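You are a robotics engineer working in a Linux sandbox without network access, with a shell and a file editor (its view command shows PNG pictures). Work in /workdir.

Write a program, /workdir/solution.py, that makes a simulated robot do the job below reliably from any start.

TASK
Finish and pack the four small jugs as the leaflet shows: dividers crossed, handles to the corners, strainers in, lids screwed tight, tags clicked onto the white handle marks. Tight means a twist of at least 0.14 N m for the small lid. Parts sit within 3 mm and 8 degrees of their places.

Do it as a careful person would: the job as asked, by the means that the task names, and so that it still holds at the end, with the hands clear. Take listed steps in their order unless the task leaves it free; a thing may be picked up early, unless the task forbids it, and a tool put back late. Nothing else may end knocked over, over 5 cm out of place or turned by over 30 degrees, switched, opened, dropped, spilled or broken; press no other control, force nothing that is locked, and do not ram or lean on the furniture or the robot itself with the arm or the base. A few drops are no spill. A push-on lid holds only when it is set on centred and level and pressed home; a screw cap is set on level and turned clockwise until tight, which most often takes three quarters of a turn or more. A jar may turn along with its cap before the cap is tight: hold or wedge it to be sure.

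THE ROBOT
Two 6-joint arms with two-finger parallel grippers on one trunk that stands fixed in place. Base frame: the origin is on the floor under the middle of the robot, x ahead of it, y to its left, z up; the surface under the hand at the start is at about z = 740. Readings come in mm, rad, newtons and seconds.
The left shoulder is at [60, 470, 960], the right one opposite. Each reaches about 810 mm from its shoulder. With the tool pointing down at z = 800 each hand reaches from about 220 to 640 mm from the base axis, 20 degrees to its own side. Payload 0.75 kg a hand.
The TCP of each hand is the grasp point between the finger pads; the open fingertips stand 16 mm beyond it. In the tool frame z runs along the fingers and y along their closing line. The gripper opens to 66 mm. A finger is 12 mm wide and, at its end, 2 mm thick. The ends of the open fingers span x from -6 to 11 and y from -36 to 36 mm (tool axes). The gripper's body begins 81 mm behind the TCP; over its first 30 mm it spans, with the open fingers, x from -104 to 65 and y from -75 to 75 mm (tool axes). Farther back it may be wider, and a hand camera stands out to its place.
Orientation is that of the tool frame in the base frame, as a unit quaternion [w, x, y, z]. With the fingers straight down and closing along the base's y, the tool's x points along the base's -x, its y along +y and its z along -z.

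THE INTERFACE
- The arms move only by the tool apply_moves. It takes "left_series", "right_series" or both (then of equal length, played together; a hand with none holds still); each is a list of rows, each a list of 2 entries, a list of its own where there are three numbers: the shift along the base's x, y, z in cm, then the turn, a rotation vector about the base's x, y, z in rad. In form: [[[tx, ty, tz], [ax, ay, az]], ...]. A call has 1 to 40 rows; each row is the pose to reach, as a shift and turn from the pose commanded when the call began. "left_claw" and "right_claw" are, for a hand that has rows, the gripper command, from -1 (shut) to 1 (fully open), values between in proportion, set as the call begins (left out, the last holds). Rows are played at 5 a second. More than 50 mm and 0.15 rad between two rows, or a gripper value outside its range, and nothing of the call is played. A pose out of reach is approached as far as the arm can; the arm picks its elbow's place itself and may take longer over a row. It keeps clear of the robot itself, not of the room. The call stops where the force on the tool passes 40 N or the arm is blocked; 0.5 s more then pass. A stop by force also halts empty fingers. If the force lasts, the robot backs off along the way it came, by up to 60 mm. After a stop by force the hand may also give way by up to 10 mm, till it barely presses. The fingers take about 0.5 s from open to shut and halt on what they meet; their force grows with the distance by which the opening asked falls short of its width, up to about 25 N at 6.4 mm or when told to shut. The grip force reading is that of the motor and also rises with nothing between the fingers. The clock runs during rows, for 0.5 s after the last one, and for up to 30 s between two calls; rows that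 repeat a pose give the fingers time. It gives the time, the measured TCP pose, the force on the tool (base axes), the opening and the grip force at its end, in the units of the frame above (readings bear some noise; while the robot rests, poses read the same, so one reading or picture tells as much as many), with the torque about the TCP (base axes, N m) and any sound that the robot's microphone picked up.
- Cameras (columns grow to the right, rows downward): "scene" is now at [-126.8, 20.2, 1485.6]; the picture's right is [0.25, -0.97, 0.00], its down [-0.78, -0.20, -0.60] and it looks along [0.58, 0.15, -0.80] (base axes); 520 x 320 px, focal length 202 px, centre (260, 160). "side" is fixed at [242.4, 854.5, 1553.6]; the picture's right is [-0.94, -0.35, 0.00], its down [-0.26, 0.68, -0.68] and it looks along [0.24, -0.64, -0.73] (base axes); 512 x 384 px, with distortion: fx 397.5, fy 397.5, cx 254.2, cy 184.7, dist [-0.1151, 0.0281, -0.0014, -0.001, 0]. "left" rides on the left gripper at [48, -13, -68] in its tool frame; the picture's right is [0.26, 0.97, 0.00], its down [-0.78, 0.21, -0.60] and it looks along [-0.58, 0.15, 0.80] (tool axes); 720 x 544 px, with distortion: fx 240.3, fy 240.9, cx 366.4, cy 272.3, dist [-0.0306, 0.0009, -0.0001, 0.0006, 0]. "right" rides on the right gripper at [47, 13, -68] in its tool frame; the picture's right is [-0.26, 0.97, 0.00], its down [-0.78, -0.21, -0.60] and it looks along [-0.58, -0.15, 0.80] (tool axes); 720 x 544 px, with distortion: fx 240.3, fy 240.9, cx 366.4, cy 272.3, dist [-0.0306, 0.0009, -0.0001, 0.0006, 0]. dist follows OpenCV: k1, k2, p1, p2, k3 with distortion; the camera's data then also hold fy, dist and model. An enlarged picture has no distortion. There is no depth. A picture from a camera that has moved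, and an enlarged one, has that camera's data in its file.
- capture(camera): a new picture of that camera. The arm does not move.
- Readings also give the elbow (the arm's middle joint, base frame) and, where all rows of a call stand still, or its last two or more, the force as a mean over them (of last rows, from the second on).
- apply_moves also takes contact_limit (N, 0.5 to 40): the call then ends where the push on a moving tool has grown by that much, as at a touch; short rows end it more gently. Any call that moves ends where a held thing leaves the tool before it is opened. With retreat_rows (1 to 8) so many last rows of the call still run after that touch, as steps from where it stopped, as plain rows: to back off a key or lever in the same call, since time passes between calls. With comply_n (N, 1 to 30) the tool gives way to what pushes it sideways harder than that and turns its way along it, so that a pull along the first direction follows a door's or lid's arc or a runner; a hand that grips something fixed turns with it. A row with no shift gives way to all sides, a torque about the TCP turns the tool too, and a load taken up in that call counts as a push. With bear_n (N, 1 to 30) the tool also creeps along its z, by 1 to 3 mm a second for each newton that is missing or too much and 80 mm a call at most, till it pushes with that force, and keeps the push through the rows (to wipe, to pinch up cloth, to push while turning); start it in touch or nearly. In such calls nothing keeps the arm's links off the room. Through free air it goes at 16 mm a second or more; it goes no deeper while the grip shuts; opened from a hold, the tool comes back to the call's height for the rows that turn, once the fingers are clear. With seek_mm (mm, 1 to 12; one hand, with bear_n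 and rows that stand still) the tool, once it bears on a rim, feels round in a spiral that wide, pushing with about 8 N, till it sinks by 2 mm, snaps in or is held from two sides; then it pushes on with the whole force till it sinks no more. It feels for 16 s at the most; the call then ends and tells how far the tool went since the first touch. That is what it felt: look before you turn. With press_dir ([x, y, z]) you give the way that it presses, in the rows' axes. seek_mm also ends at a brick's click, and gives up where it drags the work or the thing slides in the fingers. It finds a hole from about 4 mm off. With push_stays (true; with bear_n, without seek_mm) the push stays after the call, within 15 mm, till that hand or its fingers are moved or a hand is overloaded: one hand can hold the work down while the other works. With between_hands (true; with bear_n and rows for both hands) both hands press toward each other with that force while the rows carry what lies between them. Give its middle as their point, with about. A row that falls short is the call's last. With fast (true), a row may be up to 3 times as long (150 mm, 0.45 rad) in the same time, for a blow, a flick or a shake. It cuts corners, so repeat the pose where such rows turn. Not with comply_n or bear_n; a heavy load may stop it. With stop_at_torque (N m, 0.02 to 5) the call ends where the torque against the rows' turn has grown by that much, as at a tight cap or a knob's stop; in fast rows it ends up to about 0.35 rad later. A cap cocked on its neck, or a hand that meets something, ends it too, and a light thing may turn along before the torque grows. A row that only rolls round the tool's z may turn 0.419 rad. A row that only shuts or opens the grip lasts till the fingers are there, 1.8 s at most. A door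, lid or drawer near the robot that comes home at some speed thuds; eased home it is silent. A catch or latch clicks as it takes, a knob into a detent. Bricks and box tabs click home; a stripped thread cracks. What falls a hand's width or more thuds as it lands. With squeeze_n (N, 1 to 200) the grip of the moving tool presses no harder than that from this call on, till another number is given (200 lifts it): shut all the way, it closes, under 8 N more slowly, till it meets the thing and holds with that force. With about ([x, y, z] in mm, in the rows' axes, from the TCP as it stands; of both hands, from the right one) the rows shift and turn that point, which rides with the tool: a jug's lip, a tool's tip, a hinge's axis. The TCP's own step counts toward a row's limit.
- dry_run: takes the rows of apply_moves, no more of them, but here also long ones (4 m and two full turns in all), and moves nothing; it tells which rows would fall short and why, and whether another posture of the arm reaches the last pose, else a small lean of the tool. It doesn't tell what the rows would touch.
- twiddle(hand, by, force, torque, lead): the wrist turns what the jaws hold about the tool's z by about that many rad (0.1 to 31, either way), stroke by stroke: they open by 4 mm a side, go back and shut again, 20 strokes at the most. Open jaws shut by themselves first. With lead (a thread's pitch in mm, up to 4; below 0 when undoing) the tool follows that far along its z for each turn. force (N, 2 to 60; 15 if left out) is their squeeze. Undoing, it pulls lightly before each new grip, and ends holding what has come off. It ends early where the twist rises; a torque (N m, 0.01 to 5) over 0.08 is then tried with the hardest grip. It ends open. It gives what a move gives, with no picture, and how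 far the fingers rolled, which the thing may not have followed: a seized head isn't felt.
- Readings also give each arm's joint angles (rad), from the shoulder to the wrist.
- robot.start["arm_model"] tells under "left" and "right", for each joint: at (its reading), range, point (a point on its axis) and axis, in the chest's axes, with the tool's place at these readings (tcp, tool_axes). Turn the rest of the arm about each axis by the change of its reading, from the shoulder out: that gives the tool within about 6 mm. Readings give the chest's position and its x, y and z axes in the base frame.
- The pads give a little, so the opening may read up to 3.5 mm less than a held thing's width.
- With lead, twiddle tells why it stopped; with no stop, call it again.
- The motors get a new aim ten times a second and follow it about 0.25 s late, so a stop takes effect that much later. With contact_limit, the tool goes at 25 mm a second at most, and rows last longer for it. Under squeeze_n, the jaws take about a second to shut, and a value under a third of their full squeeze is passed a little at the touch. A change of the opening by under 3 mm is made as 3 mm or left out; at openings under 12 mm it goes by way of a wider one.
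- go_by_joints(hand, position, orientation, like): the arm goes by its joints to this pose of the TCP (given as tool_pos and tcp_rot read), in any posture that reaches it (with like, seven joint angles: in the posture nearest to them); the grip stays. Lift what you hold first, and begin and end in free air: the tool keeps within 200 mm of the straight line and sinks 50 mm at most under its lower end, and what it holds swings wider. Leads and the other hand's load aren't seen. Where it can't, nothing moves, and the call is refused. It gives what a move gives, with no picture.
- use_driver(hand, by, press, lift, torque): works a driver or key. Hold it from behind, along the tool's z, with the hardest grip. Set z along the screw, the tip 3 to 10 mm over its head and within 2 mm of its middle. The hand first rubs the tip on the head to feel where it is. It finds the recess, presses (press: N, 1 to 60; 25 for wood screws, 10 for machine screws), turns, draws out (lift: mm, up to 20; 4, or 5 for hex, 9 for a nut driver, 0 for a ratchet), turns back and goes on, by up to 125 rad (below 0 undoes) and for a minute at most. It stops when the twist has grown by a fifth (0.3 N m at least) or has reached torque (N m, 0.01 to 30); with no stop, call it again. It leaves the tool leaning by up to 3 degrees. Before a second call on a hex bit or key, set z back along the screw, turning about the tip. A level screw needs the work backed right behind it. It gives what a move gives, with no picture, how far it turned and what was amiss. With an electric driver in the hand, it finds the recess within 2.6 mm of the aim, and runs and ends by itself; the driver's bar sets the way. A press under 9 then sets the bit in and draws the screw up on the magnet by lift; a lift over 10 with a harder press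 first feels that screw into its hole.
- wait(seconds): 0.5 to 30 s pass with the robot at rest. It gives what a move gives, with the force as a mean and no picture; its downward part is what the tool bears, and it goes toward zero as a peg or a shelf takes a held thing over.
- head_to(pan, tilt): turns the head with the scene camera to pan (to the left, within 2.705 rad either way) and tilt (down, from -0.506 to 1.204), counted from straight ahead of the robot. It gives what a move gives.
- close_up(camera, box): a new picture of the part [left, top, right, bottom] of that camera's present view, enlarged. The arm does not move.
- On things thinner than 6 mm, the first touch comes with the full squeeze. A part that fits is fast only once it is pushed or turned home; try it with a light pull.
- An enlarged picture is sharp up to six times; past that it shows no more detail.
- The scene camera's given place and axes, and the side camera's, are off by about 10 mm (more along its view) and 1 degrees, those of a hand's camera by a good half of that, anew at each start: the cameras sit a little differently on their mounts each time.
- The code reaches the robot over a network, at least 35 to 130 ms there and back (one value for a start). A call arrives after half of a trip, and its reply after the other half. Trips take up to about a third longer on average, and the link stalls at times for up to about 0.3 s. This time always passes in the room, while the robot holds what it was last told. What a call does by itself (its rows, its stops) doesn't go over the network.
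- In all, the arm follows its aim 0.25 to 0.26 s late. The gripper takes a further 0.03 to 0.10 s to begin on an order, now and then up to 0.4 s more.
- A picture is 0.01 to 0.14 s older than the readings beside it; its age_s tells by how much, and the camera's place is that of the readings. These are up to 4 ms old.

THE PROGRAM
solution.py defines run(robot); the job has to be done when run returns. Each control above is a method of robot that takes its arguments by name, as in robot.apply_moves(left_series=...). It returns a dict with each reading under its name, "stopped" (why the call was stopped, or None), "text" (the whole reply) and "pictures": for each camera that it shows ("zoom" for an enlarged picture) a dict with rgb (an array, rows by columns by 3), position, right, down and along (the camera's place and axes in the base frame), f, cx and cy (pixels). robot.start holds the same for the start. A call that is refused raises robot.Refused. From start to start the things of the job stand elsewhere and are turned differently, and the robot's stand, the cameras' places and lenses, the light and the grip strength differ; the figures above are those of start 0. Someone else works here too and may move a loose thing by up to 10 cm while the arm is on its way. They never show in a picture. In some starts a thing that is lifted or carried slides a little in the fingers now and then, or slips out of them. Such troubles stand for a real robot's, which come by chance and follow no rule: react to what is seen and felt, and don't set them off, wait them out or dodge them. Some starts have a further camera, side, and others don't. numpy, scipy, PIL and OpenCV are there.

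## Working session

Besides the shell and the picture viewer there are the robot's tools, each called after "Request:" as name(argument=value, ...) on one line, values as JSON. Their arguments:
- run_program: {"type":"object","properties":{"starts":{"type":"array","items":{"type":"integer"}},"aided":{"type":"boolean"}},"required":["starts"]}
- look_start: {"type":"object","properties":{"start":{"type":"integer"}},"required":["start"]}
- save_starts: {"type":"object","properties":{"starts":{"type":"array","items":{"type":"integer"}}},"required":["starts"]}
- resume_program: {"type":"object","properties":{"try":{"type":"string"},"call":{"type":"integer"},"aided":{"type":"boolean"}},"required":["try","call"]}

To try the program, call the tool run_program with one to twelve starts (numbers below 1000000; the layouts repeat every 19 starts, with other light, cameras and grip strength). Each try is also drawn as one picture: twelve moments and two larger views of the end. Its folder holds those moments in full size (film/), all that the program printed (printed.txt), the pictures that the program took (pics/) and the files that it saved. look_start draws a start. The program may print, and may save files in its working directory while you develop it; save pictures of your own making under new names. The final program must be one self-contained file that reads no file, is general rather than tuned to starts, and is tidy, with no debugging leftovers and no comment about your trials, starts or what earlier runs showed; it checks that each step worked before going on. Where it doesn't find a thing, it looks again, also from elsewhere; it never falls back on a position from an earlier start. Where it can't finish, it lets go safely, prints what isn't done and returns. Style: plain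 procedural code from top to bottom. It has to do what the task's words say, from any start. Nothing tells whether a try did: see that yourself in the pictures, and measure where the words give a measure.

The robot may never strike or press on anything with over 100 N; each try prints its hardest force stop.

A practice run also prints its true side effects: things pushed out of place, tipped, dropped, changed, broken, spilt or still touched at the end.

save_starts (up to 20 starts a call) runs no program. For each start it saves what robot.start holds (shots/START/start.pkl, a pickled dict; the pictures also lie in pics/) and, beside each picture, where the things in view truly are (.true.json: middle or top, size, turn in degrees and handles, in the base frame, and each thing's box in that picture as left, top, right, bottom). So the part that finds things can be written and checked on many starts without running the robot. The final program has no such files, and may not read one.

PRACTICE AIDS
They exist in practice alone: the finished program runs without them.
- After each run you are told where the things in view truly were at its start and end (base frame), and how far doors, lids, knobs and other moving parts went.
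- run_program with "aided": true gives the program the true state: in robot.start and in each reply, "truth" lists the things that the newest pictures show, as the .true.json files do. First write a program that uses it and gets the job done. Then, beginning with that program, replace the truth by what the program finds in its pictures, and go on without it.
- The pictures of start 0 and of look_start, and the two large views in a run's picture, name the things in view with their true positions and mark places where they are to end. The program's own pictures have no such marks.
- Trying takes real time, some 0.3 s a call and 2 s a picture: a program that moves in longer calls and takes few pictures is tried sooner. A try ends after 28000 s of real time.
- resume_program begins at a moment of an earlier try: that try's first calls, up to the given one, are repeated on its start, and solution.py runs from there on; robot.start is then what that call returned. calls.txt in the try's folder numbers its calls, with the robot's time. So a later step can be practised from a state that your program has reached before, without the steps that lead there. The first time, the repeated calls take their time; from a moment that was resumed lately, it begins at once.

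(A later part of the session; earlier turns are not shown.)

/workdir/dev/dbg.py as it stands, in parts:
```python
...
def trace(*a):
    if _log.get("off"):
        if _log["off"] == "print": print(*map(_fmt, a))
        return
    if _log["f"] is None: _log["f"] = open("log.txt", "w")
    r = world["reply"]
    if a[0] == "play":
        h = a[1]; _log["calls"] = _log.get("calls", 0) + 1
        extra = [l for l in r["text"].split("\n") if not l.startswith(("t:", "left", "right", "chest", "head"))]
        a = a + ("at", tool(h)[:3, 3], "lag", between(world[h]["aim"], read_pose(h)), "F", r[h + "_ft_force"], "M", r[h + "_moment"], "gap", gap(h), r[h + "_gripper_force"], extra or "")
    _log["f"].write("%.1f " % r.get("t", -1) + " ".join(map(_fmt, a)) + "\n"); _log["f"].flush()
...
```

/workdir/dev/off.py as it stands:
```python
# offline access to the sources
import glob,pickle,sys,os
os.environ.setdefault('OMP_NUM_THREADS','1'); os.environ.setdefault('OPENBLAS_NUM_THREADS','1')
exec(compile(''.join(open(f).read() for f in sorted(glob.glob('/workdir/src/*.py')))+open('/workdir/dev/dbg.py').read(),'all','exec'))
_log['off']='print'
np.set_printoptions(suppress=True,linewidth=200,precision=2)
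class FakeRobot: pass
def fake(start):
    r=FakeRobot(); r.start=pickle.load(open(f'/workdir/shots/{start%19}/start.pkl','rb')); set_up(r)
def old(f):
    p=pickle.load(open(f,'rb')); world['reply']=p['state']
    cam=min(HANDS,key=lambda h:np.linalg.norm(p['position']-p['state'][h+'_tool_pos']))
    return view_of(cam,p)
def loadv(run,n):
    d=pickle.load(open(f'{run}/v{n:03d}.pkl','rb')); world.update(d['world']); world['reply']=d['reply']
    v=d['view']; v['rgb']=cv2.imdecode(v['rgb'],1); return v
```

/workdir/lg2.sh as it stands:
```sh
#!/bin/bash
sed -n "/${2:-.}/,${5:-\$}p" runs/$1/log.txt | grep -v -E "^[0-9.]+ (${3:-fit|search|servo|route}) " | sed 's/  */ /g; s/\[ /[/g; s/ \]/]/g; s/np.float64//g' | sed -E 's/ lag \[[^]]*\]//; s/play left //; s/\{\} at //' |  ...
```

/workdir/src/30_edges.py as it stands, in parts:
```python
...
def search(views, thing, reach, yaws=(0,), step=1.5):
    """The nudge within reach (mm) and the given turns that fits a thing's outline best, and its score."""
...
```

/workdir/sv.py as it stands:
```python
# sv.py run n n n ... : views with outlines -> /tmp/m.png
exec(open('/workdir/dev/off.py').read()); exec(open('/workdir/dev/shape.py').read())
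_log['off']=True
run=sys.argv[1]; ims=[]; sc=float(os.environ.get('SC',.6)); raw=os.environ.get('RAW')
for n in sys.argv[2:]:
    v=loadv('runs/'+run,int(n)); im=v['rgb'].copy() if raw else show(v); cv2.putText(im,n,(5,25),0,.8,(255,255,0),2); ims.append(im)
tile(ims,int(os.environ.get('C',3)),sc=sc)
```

View /tmp/m.png

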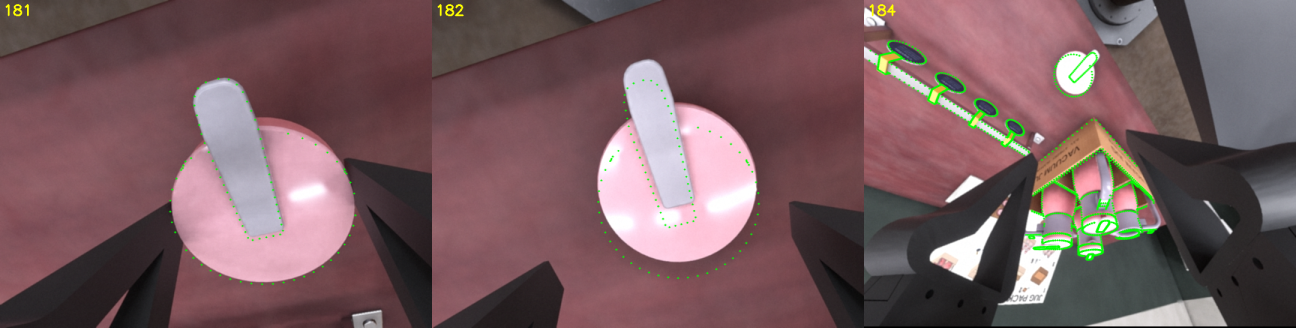

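```bash
cd /workdir; ./lg2.sh 047_start3 "STEP 2" 'fit|search|route|servo|play|view' 150 | grep -av "^ " | head -48
```

```text
61.8 STEP 2 divider real 148 cpu 62
61.8 PICK right divider 3.27 [101.42 0. 86.] lean 0.00 yaw 180.00
96.2 match divider [532.23 -101.19 741.02] -89.97 0.03 by [-0.04 0.65 -0.1 -0. 0.03 -0.06] found 0.99 0.99
97.7 match divider [532.31 -101.09 740.85] -89.86 0.03 by [0.08 0.1 -0.17 0.01 0.03 0.1] found 0.98 0.98
102.5 AT divider [-1. 0.38 0.16 0.1 0.31 0.23]
109.4 hold divider pose [338.93 33.91 885.13] -89.52 tilt 0.33 found 0.91
109.4 PICK left divider 1.67 [-53.42 0. 86.] lean 0.00 yaw -0.00
114.1 match divider [338.47 34.15 886.75] -89.89 0.83 by [0.35 1.1 0.96 -0.21 -0.6 -0.31] found 0.92 0.92
115.6 match divider [338.67 34.08 886.43] -89.85 0.75 by [0.3 0.14 -0.42 0.14 0.03 -0.03] found 0.92 0.92
121.6 AT divider [-0.21 -0.38 -0.23 -0.05 -0.21 -0.14]
133.5 hold divider pose [462.92 215.75 872.63] -89.68 tilt 3.27 found 0.88
133.5 match carton [462.7 211.62 740.86] -0.02 0.10 by [-0.1 -0.42 0.3 -0.1 -0.01 -0.01] found 1.00 1.00
153.2 hold divider pose [464.43 210.93 745.85] -90.46 tilt 0.70 found 0.95
153.2 LEFT 0.02 [1.74 -0.69 0.99 -0.69 0.04 -0.45]
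157.9 match carton [462.75 211.85 740.79] -0.04 0.14 by [0.05 0.23 -0.07 -0.14 -0.01 -0.02] found 1.00 1.00
157.9 match divider [463.66 211.67 744.93] -90.49 0.01 by [-0.82 0.51 0.14 0. 0.01 -0.01] found 0.91 0.91
157.9 OFF divider [0.18 0.92 0.14] -0.46
157.9 checkpoint s03 call 86
157.9 STEP 3 cross divider real 191 cpu 64
157.9 PICK right cross divider 5.18 [118.5 -14.17 86.44] lean 8.00 yaw -90.00
162.6 match cross divider [616.02 -116.48 740.81] -88.10 0.09 by [-0.42 -0.02 -0.39 -0.06 0.06 -0.] found 0.99 0.99
164.2 match cross divider [616. -116.46 740.65] -88.09 0.09 by [-0.02 0.02 -0.15 -0.05 0.07 0.01] found 1.00 1.00
169.0 AT cross divider [0.26 -0.13 0.18 -0.04 -0.1 0.07]
176.2 hold cross divider pose [342.37 34.12 888.11] -89.79 tilt 0.27 found 0.98
176.2 PICK left cross divider 1.67 [-53.42 0. 86.] lean 0.00 yaw -0.00
179.9 match cross divider [342.63 33.82 890.06] -90.09 2.81 by [0.62 0.55 1.83 2.63 -0.56 -0.29] found 0.88 0.87
181.6 match cross divider [342.66 32.14 889.04] -90.16 3.22 by [-0.1 -1.46 -0.99 0.43 -0.05 -0.06] found 0.84 0.86
187.2 AT cross divider [0.09 0.34 -2.85 0. 0.02 -0.04]
205.9 hold cross divider pose [457.91 212.87 877.72] 0.51 tilt 2.61 found 0.68
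205.9 match carton [463.26 211.72 740.9] -0.06 0.08 by [0.52 -0.12 0.1 -0.08 0. -0.02] found 0.96 0.96
222.3 TROUBLE the left arm was stopped: stopped in row 3 (left hand): the force on the tool passed its limit at 40 N (the readings are from after the 
229.7 hold cross divider pose [459.43 212.8 874.78] 1.25 tilt 4.88 found 0.54
229.7 match carton [462.64 210.92 740.78] -0.16 0.02 by [-0.63 -0.8 -0.11 -0. -0.02 -0.1] found 0.59 0.59
247.5 hold cross divider pose [467.29 208.11 781.1] -0.58 tilt 0.54 found 0.44
247.5 LEFT 35.52 [4.65 -2.81 36.31 -0.18 0.51 -0.42]
251.8 hold cross divider pose [457.64 209.29 874.82] 0.25 tilt 4.77 found 0.42
251.8 match carton [463. 209.32 740.84] -0.05 0.02 by [0.36 -1.6 0.05 -0. -0.02 0.11] found 0.60 0.61
269.1 hold cross divider pose [467.87 208.58 777.21] 0.54 tilt 1.62 found 0.47
269.1 LEFT 31.36 [4.87 -0.75 32.38 -1. -1.28 0.58]
273.4 hold cross divider pose [457.35 210.22 874.16] -0.04 tilt 5.33 found 0.39
273.4 TROUBLE the cross divider is not in the hand
279.2 hold cross divider pose [459.25 210.4 875.84] -2.05 tilt 3.65 found 0.39
279.2 TROUBLE the cross divider is not in the hand
279.2 STOPPED Traceback (most recent call last):
<run_path>.Trouble: three tries have failed

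279.2 END real 260 cpu 69
```

```bash
cd /workdir; ./lg2.sh 047_start3 "STEP 3" 'fit|search|route|servo|match|hold' 150 | sed -n '/AT cross/,$p' | sed -n '/^187/,/^230/p' | sed 's/M \[.*\] gap/gap/' | cut -c1-100; ./lg2.sh 047_start3 "STEP 3" 'fit|search|route|servo|match|hold|play' 150 | grep view | head -5
```

```text
187.2 3 [341.64 81.17 974.95] F [1.2, -2.9, 1.7] gap 21.90 0.00 
187.2 AT cross divider [0.09 0.34 -2.85 0. 0.02 -0.04]
188.8 4 {'squeeze_n': 200, 'left_claw': (-1.0)} at [341.53 81.03 974.7] F [2.5, -2.9, 3.6] gap 2.10 
190.3 play right 4 {'right_claw': (-0.2727272727272727)} at [327.4 -87.19 974.36] F [1.4, 1.8, -1.9]
192.3 play right 7 [327.74 -88.15 1019.17] F [2.0, 1.7, -2.0] gap 24.00 0.00 
196.1 play right 16 [250.72 -440.36 1024.59] F [5.5, 1.1, 1.8] gap 24.00 0.10 
201.5 24 [393.98 142.63 969.8] F [8.3, -7.1, 0.6] gap 2.10 23.80 
205.9 19 [410.84 212.71 964.58] F [5.1, -3.6, 0.8] gap 2.10 24.10 
205.9 view 32 left
205.9 view 33 left
207.7 4 [411.56 212.35 954.22] F [-1.2, 2.3, 1.5] gap 2.10 24.20 
208.7 2 [413.27 211.11 950.23] F [0.4, -0.6, 2.3] gap 2.10 23.80 
209.8 3 [413.39 211.86 940.94] F [1.4, -1.0, 3.5] gap 2.10 23.90 
211.0 3 [414.39 212.31 929.07] F [0.5, -1.4, 2.9] gap 2.10 23.80 
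211.9 2 [418.93 211.02 926.17] F [-7.0, 4.4, -0.4] gap 2.10 23.80 
212.9 2 [421.11 210.85 925.87] F [-0.2, -0.7, 0.9] gap 2.10 24.30 
213.8 2 [420.56 211.62 925.88] F [-3.3, 2.2, 0.5] gap 2.10 23.80 
214.8 2 [418.71 212.82 923.87] F [8.8, -4.5, 3.8] gap 2.10 24.10 
216.0 3 [415.57 213.21 914.41] F [7.9, -3.7, 4.5] gap 2.10 24.00 
216.0 view 34 left
217.4 4 [415.46 212.1 909.41] F [3.7, 0.1, 20.5] gap 2.10 23.70 
218.9 4 [415.76 211.31 903.1] F [-0.8, 3.7, 31.4] gap 2.10 24.00 
220.0 3 [414.57 211.73 889.41] F [0.9, 2.6, 30.8] gap 2.10 25.00 
221.2 3 [411.91 212.01 875.48] F [2.3, 1.4, 31.8] gap 2.10 23.90 
222.3 3 [410.03 211.52 866.72] F [-1.5, 1.8, 4.0] gap 2.10 24.20 ['stops so far: 1, the hardest at 4
222.3 TROUBLE the left arm was stopped: stopped in row 3 (left hand): the force on the tool passed i
226.1 11 [412.65 210.88 963.94] F [0.7, 0.6, -5.0] gap 2.10 24.10 ['stops so far: 1, the hardest at 
228.2 play right 2 [248.37 -440.55 1023.53] F [2.4, 0.7, 1.3] gap 24.00 0.00 ['stops so far: 1, the 
229.7 5 [414.22 212.64 962.84] F [-7.3, 4.3, -2.5] gap 2.10 24.10 ['stops so far: 1, the hardest at 
229.7 view 35 left
229.7 view 36 left
231.4 3 [413.44 210.37 952.65] F [-6.1, 4.7, -0.1] gap 2.10 23.70 ['stops so far: 1, the hardest at 
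232.4 2 [414.58 207.4 950.75] F [6.0, -3.9, 0.9] gap 2.10 23.80 ['stops so far: 1, the hardest at 40
233.3 2 [411.63 209.59 945.69] F [6.8, -4.7, 1.1] gap 2.10 23.70 ['stops so far: 1, the hardest at 4
234.5 3 [411.04 209.73 935.95] F [7.7, -5.4, 0.1] gap 2.10 24.20 ['stops so far: 1, the hardest at 4
235.7 3 [412.55 209.52 931.69] F [0.7, -0.3, 2.9] gap 2.10 24.60 ['stops so far: 1, the hardest at 4
236.6 2 [412.11 209.83 928.63] F [-1.9, 0.7, 1.0] gap 2.10 24.10 ['stops so far: 1, the hardest at 4
237.8 3 [416.6 209.65 925.72] F [-7.3, 5.0, -3.3] gap 2.10 23.60 ['stops so far: 1, the hardest at 4
238.7 2 [418.94 209.92 927.14] F [-7.6, 4.8, -1.7] gap 2.10 23.90 ['stops so far: 1, the hardest at 
239.7 2 [415.91 208.68 917.38] F [8.0, -5.5, -1.4] gap 2.10 24.10 ['stops so far: 1, the hardest at 
240.6 2 [413.14 209.85 911.29] F [8.7, -6.1, 0.6] gap 2.10 24.40 ['stops so far: 1, the hardest at 4
240.6 view 37 left
242.1 4 [411.08 209.75 900.89] F [1.4, -1.7, 2.4] gap 2.10 23.60 ['stops so far: 1, the hardest at 4
243.2 3 [410.53 209.93 885.64] F [0.7, 0.2, 1.9] gap 2.10 24.10 ['stops so far: 1, the hardest at 40
244.4 3 [410.9 209.82 872.4] F [1.9, -1.9, 2.4] gap 2.10 24.20 ['stops so far: 1, the hardest at 40 
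245.6 3 [412.09 207.81 866.9] F [-1.1, 2.6, 17.9] gap 2.10 23.00 ['stops so far: 1, the hardest at 4
246.7 3 [413.26 207.06 864.64] F [-6.1, 4.1, 29.1] gap 2.40 23.90 ['stops so far: 1, the hardest at 
247.5 1 [413.54 207.08 863.79] F [-3.6, 3.4, 16.9] gap 2.10 24.20 ['stops so far: 1, the hardest at 
247.5 view 38 left
247.5 LEFT 35.52 [4.65 -2.81 36.31 -0.18 0.51 -0.42]
250.3 10 [415.21 205.88 940.59] F [-0.5, -0.5, -3.7] gap 2.10 24.00 ['stops so far: 1, the hardest a
251.8 5 [408.81 208.28 960.63] F [-1.1, -0.3, -4.1] gap 2.10 24.20 ['stops so far: 1, the hardest at
251.8 view 39 left
251.8 view 40 left
253.6 3 [408.64 208.46 951.69] F [7.4, -5.3, 0.8] gap 2.10 23.70 ['stops so far: 1, the hardest at 4
254.5 2 [408.46 208.97 946.98] F [8.9, -5.9, -0.2] gap 2.10 23.60 ['stops so far: 1, the hardest at 
255.9 4 [407.84 207.21 939.44] F [0.7, 0.4, 2.0] gap 2.10 23.60 ['stops so far: 1, the hardest at 40
257.0 3 [408.45 208.04 927.38] F [0.0, -0.5, 2.6] gap 2.10 24.10 ['stops so far: 1, the hardest at 4
258.2 3 [413.43 208.05 922.65] F [-7.1, 5.8, -1.9] gap 2.10 24.40 ['stops so far: 1, the hardest at 
259.1 2 [413.75 207.7 923.8] F [-6.6, 5.6, -1.3] gap 2.10 23.90 ['stops so far: 1, the hardest at 40
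260.1 2 [415.16 208.26 924.44] F [-3.8, 2.4, 0.6] gap 2.10 23.90 ['stops so far: 1, the hardest at 4
261.1 2 [412.91 206.76 915.77] F [7.8, -5.9, -0.6] gap 2.10 23.80 ['stops so far: 1, the hardest at 
262.2 3 [408.22 207.24 908.69] F [7.7, -6.0, -1.7] gap 2.10 23.80 ['stops so far: 1, the hardest at 
262.2 view 41 left
263.7 4 [407.24 207.59 898.68] F [0.6, -1.3, 3.9] gap 2.10 24.20 ['stops so far: 1, the hardest at 4
264.8 3 [407.01 207.92 884.52] F [1.1, -0.7, 3.4] gap 2.10 23.80 ['stops so far: 1, the hardest at 4
266.0 3 [407.41 207.18 870.15] F [0.4, -1.1, 3.6] gap 2.10 24.30 ['stops so far: 1, the hardest at 4
267.1 3 [408.43 208.16 859.34] F [1.3, -1.7, 6.6] gap 2.10 23.90 ['stops so far: 1, the hardest at 4
268.3 3 [410.47 207.63 858.09] F [-3.7, 3.8, 28.8] gap 2.10 24.20 ['stops so far: 1, the hardest at 
269.1 1 [410.22 207.59 858.19] F [-2.4, 1.7, 12.8] gap 2.10 23.80 ['stops so far: 1, the hardest at 
269.1 view 42 left
269.1 LEFT 31.36 [4.87 -0.75 32.38 -1. -1.28 0.58]
271.8 10 [411.14 206.86 943.78] F [0.9, -0.9, -5.2] gap 2.10 23.90 ['stops so far: 1, the hardest at
273.4 5 [408.12 207.35 960.06] F [-6.0, 4.4, -2.3] gap 2.10 24.20 ['stops so far: 1, the hardest at 
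273.4 view 43 left
273.4 TROUBLE the cross divider is not in the hand
275.6 2 [408.34 207.2 960.31] F [-6.0, 4.6, -1.4] gap 2.10 23.70 ['stops so far: 1, the hardest at 4
277.7 play right 2 [246.38 -440.93 1022.87] F [4.4, 0.8, 1.7] gap 24.00 0.10 ['stops so far: 1, the 
279.2 5 [407.88 208.46 960.71] F [8.6, -5.8, 1.2] gap 2.10 24.30 ['stops so far: 1, the hardest at 4
279.2 view 44 left
279.2 TROUBLE the cross divider is not in the hand
279.2 STOPPED Traceback (most recent call last):
 File "solution.py", line 2233, in run
 attempt(*step); world['step']=k+1; checkpoint('s%02d'%(k+1))
 ~~~~~~~^^^^^^^
 File "solution.py", line 2103, in attempt
 raise Trouble("three tries have failed")
<run_path>.Trouble: three tries have failed

279.2 END real 260 cpu 69
162.6 view 27 right
164.2 view 28 right
176.2 view 29 right
179.9 view 30 left
181.6 view 31 left
```

```bash
cd /workdir; sed -i "s/ \['stops so far[^]]*\]//" runs/047_start3/log.txt; sed -i 's/"chest", "head"))\]$/"chest", "head", "stops so far"))]/' dev/dbg.py; SC=0.62 python sv.py 047_start3 30 31 32 33 34 35
```

```text
(no output)
```

View /tmp/m.png

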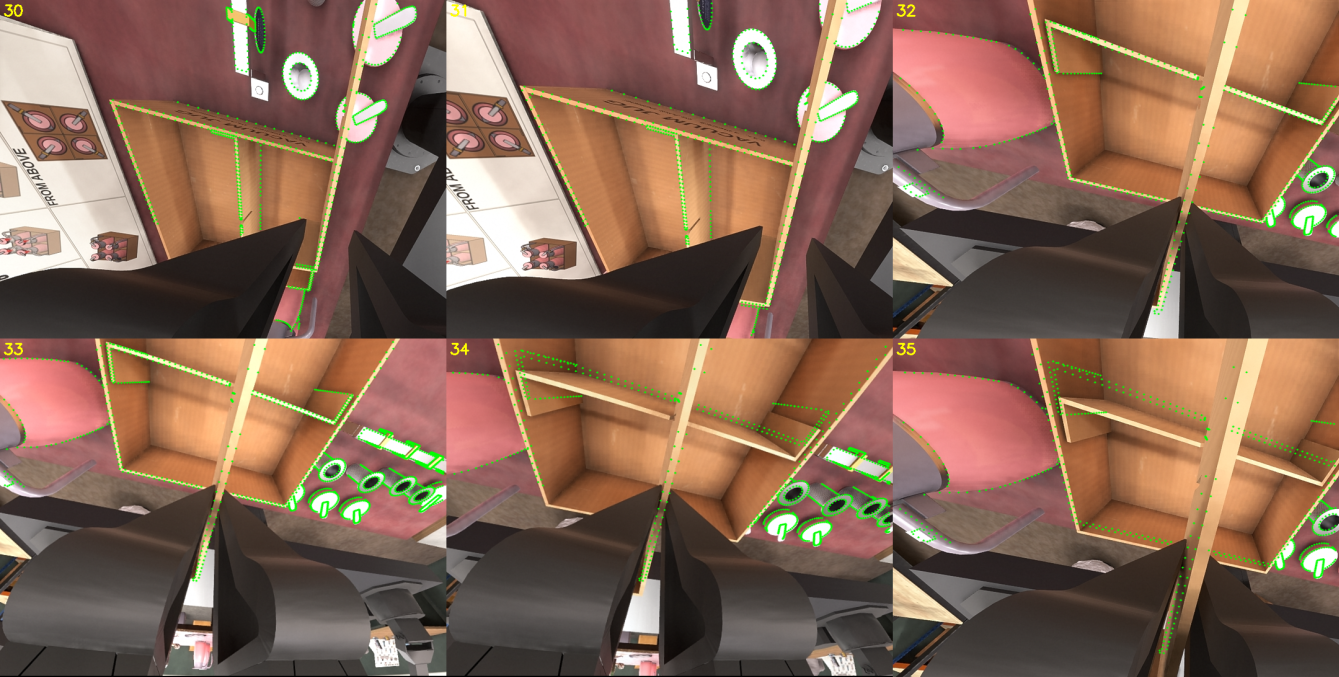

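```bash
cd /workdir; cat > dev/tru.py <<'EOF'
"""tru.py RUN 'name|name' views... : truth at the reply before each view, and the belief of held things"""
import pickle,sys,re,numpy as np
for n in map(int,sys.argv[3:]):
    d=pickle.load(open('runs/%s/v%03d.pkl'%(sys.argv[1],n),'rb')); T=d['reply'].get('truth') or []; T=T if isinstance(T,list) else T['things']
    H=[d['world'][h]['held'] for h in ('left','right') if d['world'][h]['held']]
    print(n,d['reply']['t'],*['%s(%d %d %d y%d t%d)'%(t['name'].split()[-1][:4],*t['centre'],t['yaw'],t['tilt']) for t in T if re.search(sys.argv[2],t['name'])],'| held',*[h['pose'][:3,3].round(1) for h in H])
EOF
python dev/tru.py 047_start3 'carton|divider' 29 30 31 32 34 35 37 38
```

```text
29 176.2 cart(460 210 790 y-90 t0) divi(461 210 789 y-91 t0) divi(339 35 931 y-90 t180) | held [342.   34.  888.4]
30 179.9 cart(460 210 790 y-90 t0) divi(461 210 789 y-91 t0) divi(339 35 931 y-90 t180) | held [342.4  34.1 888.1]
31 181.6 cart(460 210 790 y-90 t0) divi(461 210 789 y-91 t0) divi(339 34 931 y-90 t180) | held [342.6  33.8 890.1]
32 205.9 cart(460 210 790 y-90 t0) divi(461 210 789 y-91 t0) divi(452 211 921 y1 t178) | held [457.  212.7 877.4]
34 216.0 cart(452 210 793 y-90 t1) divi(450 210 792 y-91 t3) divi(453 211 867 y0 t172) | held [466.9 213.5 829.7]
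35 229.7 cart(446 209 790 y-90 t0) divi(443 208 789 y-90 t0) divi(446 210 941 y0 t158) | held [459.  213.2 874.5]
37 240.6 cart(446 209 790 y-90 t0) divi(443 208 789 y-90 t0) divi(446 208 892 y0 t162) | held [464.5 211.1 826.8]
38 247.5 cart(448 208 790 y-90 t0) divi(445 206 789 y-90 t0) divi(445 205 847 y0 t161) | held [466.6 207.3 780.3]
```

```bash
cd /workdir; sed -i "s/ \['stops so far[^]]*\]//" runs/047_start*/log.txt; ./lg2.sh 047_start8 "STEP 7" 'fit|search|route|servo' 170 | sed 's/M \[.*\] gap/gap/' | sed -n '1,/TROUBLE a jug is not/p' | cut -c1-140; python dev/tru.py 047_start8 jug $(./lg2.sh 047_start8 "STEP 7" 'zzz' 100 | grep -a " view" | awk '{print $3}' | sed -n '3,8p')
```

```text
416.7 STEP 7 jug 3 real 329 cpu 87
416.7 PICK left jug 0.00 [3.42 0. 166.3] lean 0.00 yaw 180.00
424.1 24 {'left_claw': 1.0} at [372.42 593.49 980.44] F [5.4, 1.9, 1.4] gap 66.00 0.00 
425.5 4 {'left_claw': 1.0} at [365.84 608.27 980.69] F [-1.4, -0.7, 0.4] gap 66.00 0.10 
425.5 view 73 left
425.5 match jug [369.8 609.13 741.01] 32.09 0.16 by [0.63 0.63 0.43 0.16 0.04 0.57] found 0.86 0.86
427.4 4 [374.39 612.03 954.02] F [0.1, 0.2, 3.3] gap 66.00 0.00 
427.4 view 74 left
427.4 match jug [370.07 608.98 740.71] 32.06 0.09 by [0.27 -0.15 -0.29 0.08 0.01 -0.03] found 0.81 0.82
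429.8 3 [373.03 611.17 938.48] F [1.2, 0.0, 2.7] gap 66.00 0.00 
431.0 3 [373.2 608.72 928.92] F [1.3, 0.4, 2.0] gap 66.00 0.00 
432.2 3 [372.22 610.66 919.24] F [1.1, 0.0, 2.4] gap 66.00 0.10 
433.5 3 [372.73 611.17 906.48] F [0.3, 0.1, 4.1] gap 66.00 0.10 
433.5 AT jug [-0.24 0.38 -0.53 0.35 -0.12 -0.22]
435.1 4 {'squeeze_n': 200, 'left_claw': (-1.0)} at [372.27 610.82 905.02] F [2.1, 0.5, 4.6] gap 58.80 28.00 
436.8 5 [374.09 611.87 931.39] F [1.3, 0.2, -6.7] gap 57.80 25.80 
436.8 view 75 left
436.8 hold jug pose [369.69 610.54 761.3] 32.78 tilt 0.59 found 0.89
439.3 24 [373.13 612. 1014.76] F [0.8, 0.2, 1.5] gap 0.00 20.00 ['stopped in row 5 (left hand): the held thing left the tool; the commanded 
439.3 TROUBLE the left arm was stopped: stopped in row 5 (left hand): the held thing left the tool; the commanded pose is now the measured o
442.1 4 {'left_claw': (-0.2727272727272727)} at [373.35 611.92 1014.55] F [-0.2, -1.1, 2.1] gap 24.00 0.10 ['heard: thud']
443.9 6 [374.37 612.28 1063.54] F [1.0, 0.4, -3.7] gap 24.00 0.00 
446.1 play right 2 [247.15 -442.16 1014.63] F [4.5, 0.9, 2.5] gap 24.00 0.00 
446.1 view 76 left
446.1 match jug [368.88 610.91 740.] 33.31 0.00 by [0. 0. 0. 0. 0. 0.] found 0.00 0.03
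446.1 view 77 left
446.1 found jug (476 708 -150: 0.13) (264 722 -159: 0.13) (352 708 -40: 0.13) (292 626 -89: 0.12) (400 726 0: 0.12)
449.4 7 [369.11 610.92 1057.4] F [7.2, 2.5, 2.5] gap 24.00 0.10 
449.4 view 78 left
449.4 found jug (353 751 149: 0.14) (499 567 -50: 0.14) (435 723 0: 0.13) (451 591 130: 0.13) (255 713 -169: 0.13)
452.4 10 [368.41 610.22 1072.77] F [-5.6, -2.6, -3.3] gap 24.00 0.10 
452.4 view 79 left
452.4 found jug (528 594 159: 0.18) (468 562 -159: 0.14) (380 746 149: 0.14) (544 556 159: 0.14) (270 702 -159: 0.13)
456.8 16 [370.7 612.52 1087.6] F [-4.5, -3.2, -4.5] gap 24.00 0.00 
456.8 view 80 left
456.8 found jug (415 423 90: 0.21) (349 421 -150: 0.18) (377 455 169: 0.17) (501 611 149: 0.16) (441 455 30: 0.15)
460.0 10 [368.99 610.51 1101.14] F [3.6, 1.2, -0.3] gap 24.00 0.10 
460.0 view 81 left
460.0 found jug (462 586 -179: 0.17) (502 390 120: 0.14) (372 764 149: 0.14) (454 746 169: 0.13) (252 726 -169: 0.13)
463.9 13 [370.16 610.11 1116.39] F [-2.6, -0.6, -1.2] gap 24.00 0.10 
463.9 view 82 left
463.9 found jug (517 597 159: 0.17) (275 541 -60: 0.15) (127 611 -50: 0.15) (589 591 10: 0.15) (619 561 -20: 0.14)
463.9 TROUBLE a jug is not to be found
75 436.8 jug(526 144 830 y136 t0) jug(354 602 846 y32 t0) jug(524 280 830 y-134 t0) jug(611 566 826 y-22 t0) | held [370.2 609.6 767.1]
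76 446.1 jug(526 144 830 y136 t0) jug(-604 145 35 y-4 t94) jug(524 280 830 y-134 t0) jug(611 566 826 y-22 t0) | held
77 446.1 jug(526 144 830 y136 t0) jug(-604 145 35 y-4 t94) jug(524 280 830 y-134 t0) jug(611 566 826 y-22 t0) | held
78 449.4 jug(526 144 830 y136 t0) jug(-604 145 35 y-4 t94) jug(524 280 830 y-134 t0) jug(611 566 826 y-22 t0) | held
79 452.4 jug(526 144 830 y136 t0) jug(-604 145 35 y-4 t94) jug(524 280 830 y-134 t0) jug(611 566 826 y-22 t0) | held
80 456.8 jug(526 144 830 y136 t0) jug(-604 145 35 y-4 t94) jug(524 280 830 y-134 t0) jug(611 566 826 y-22 t0) | held
```

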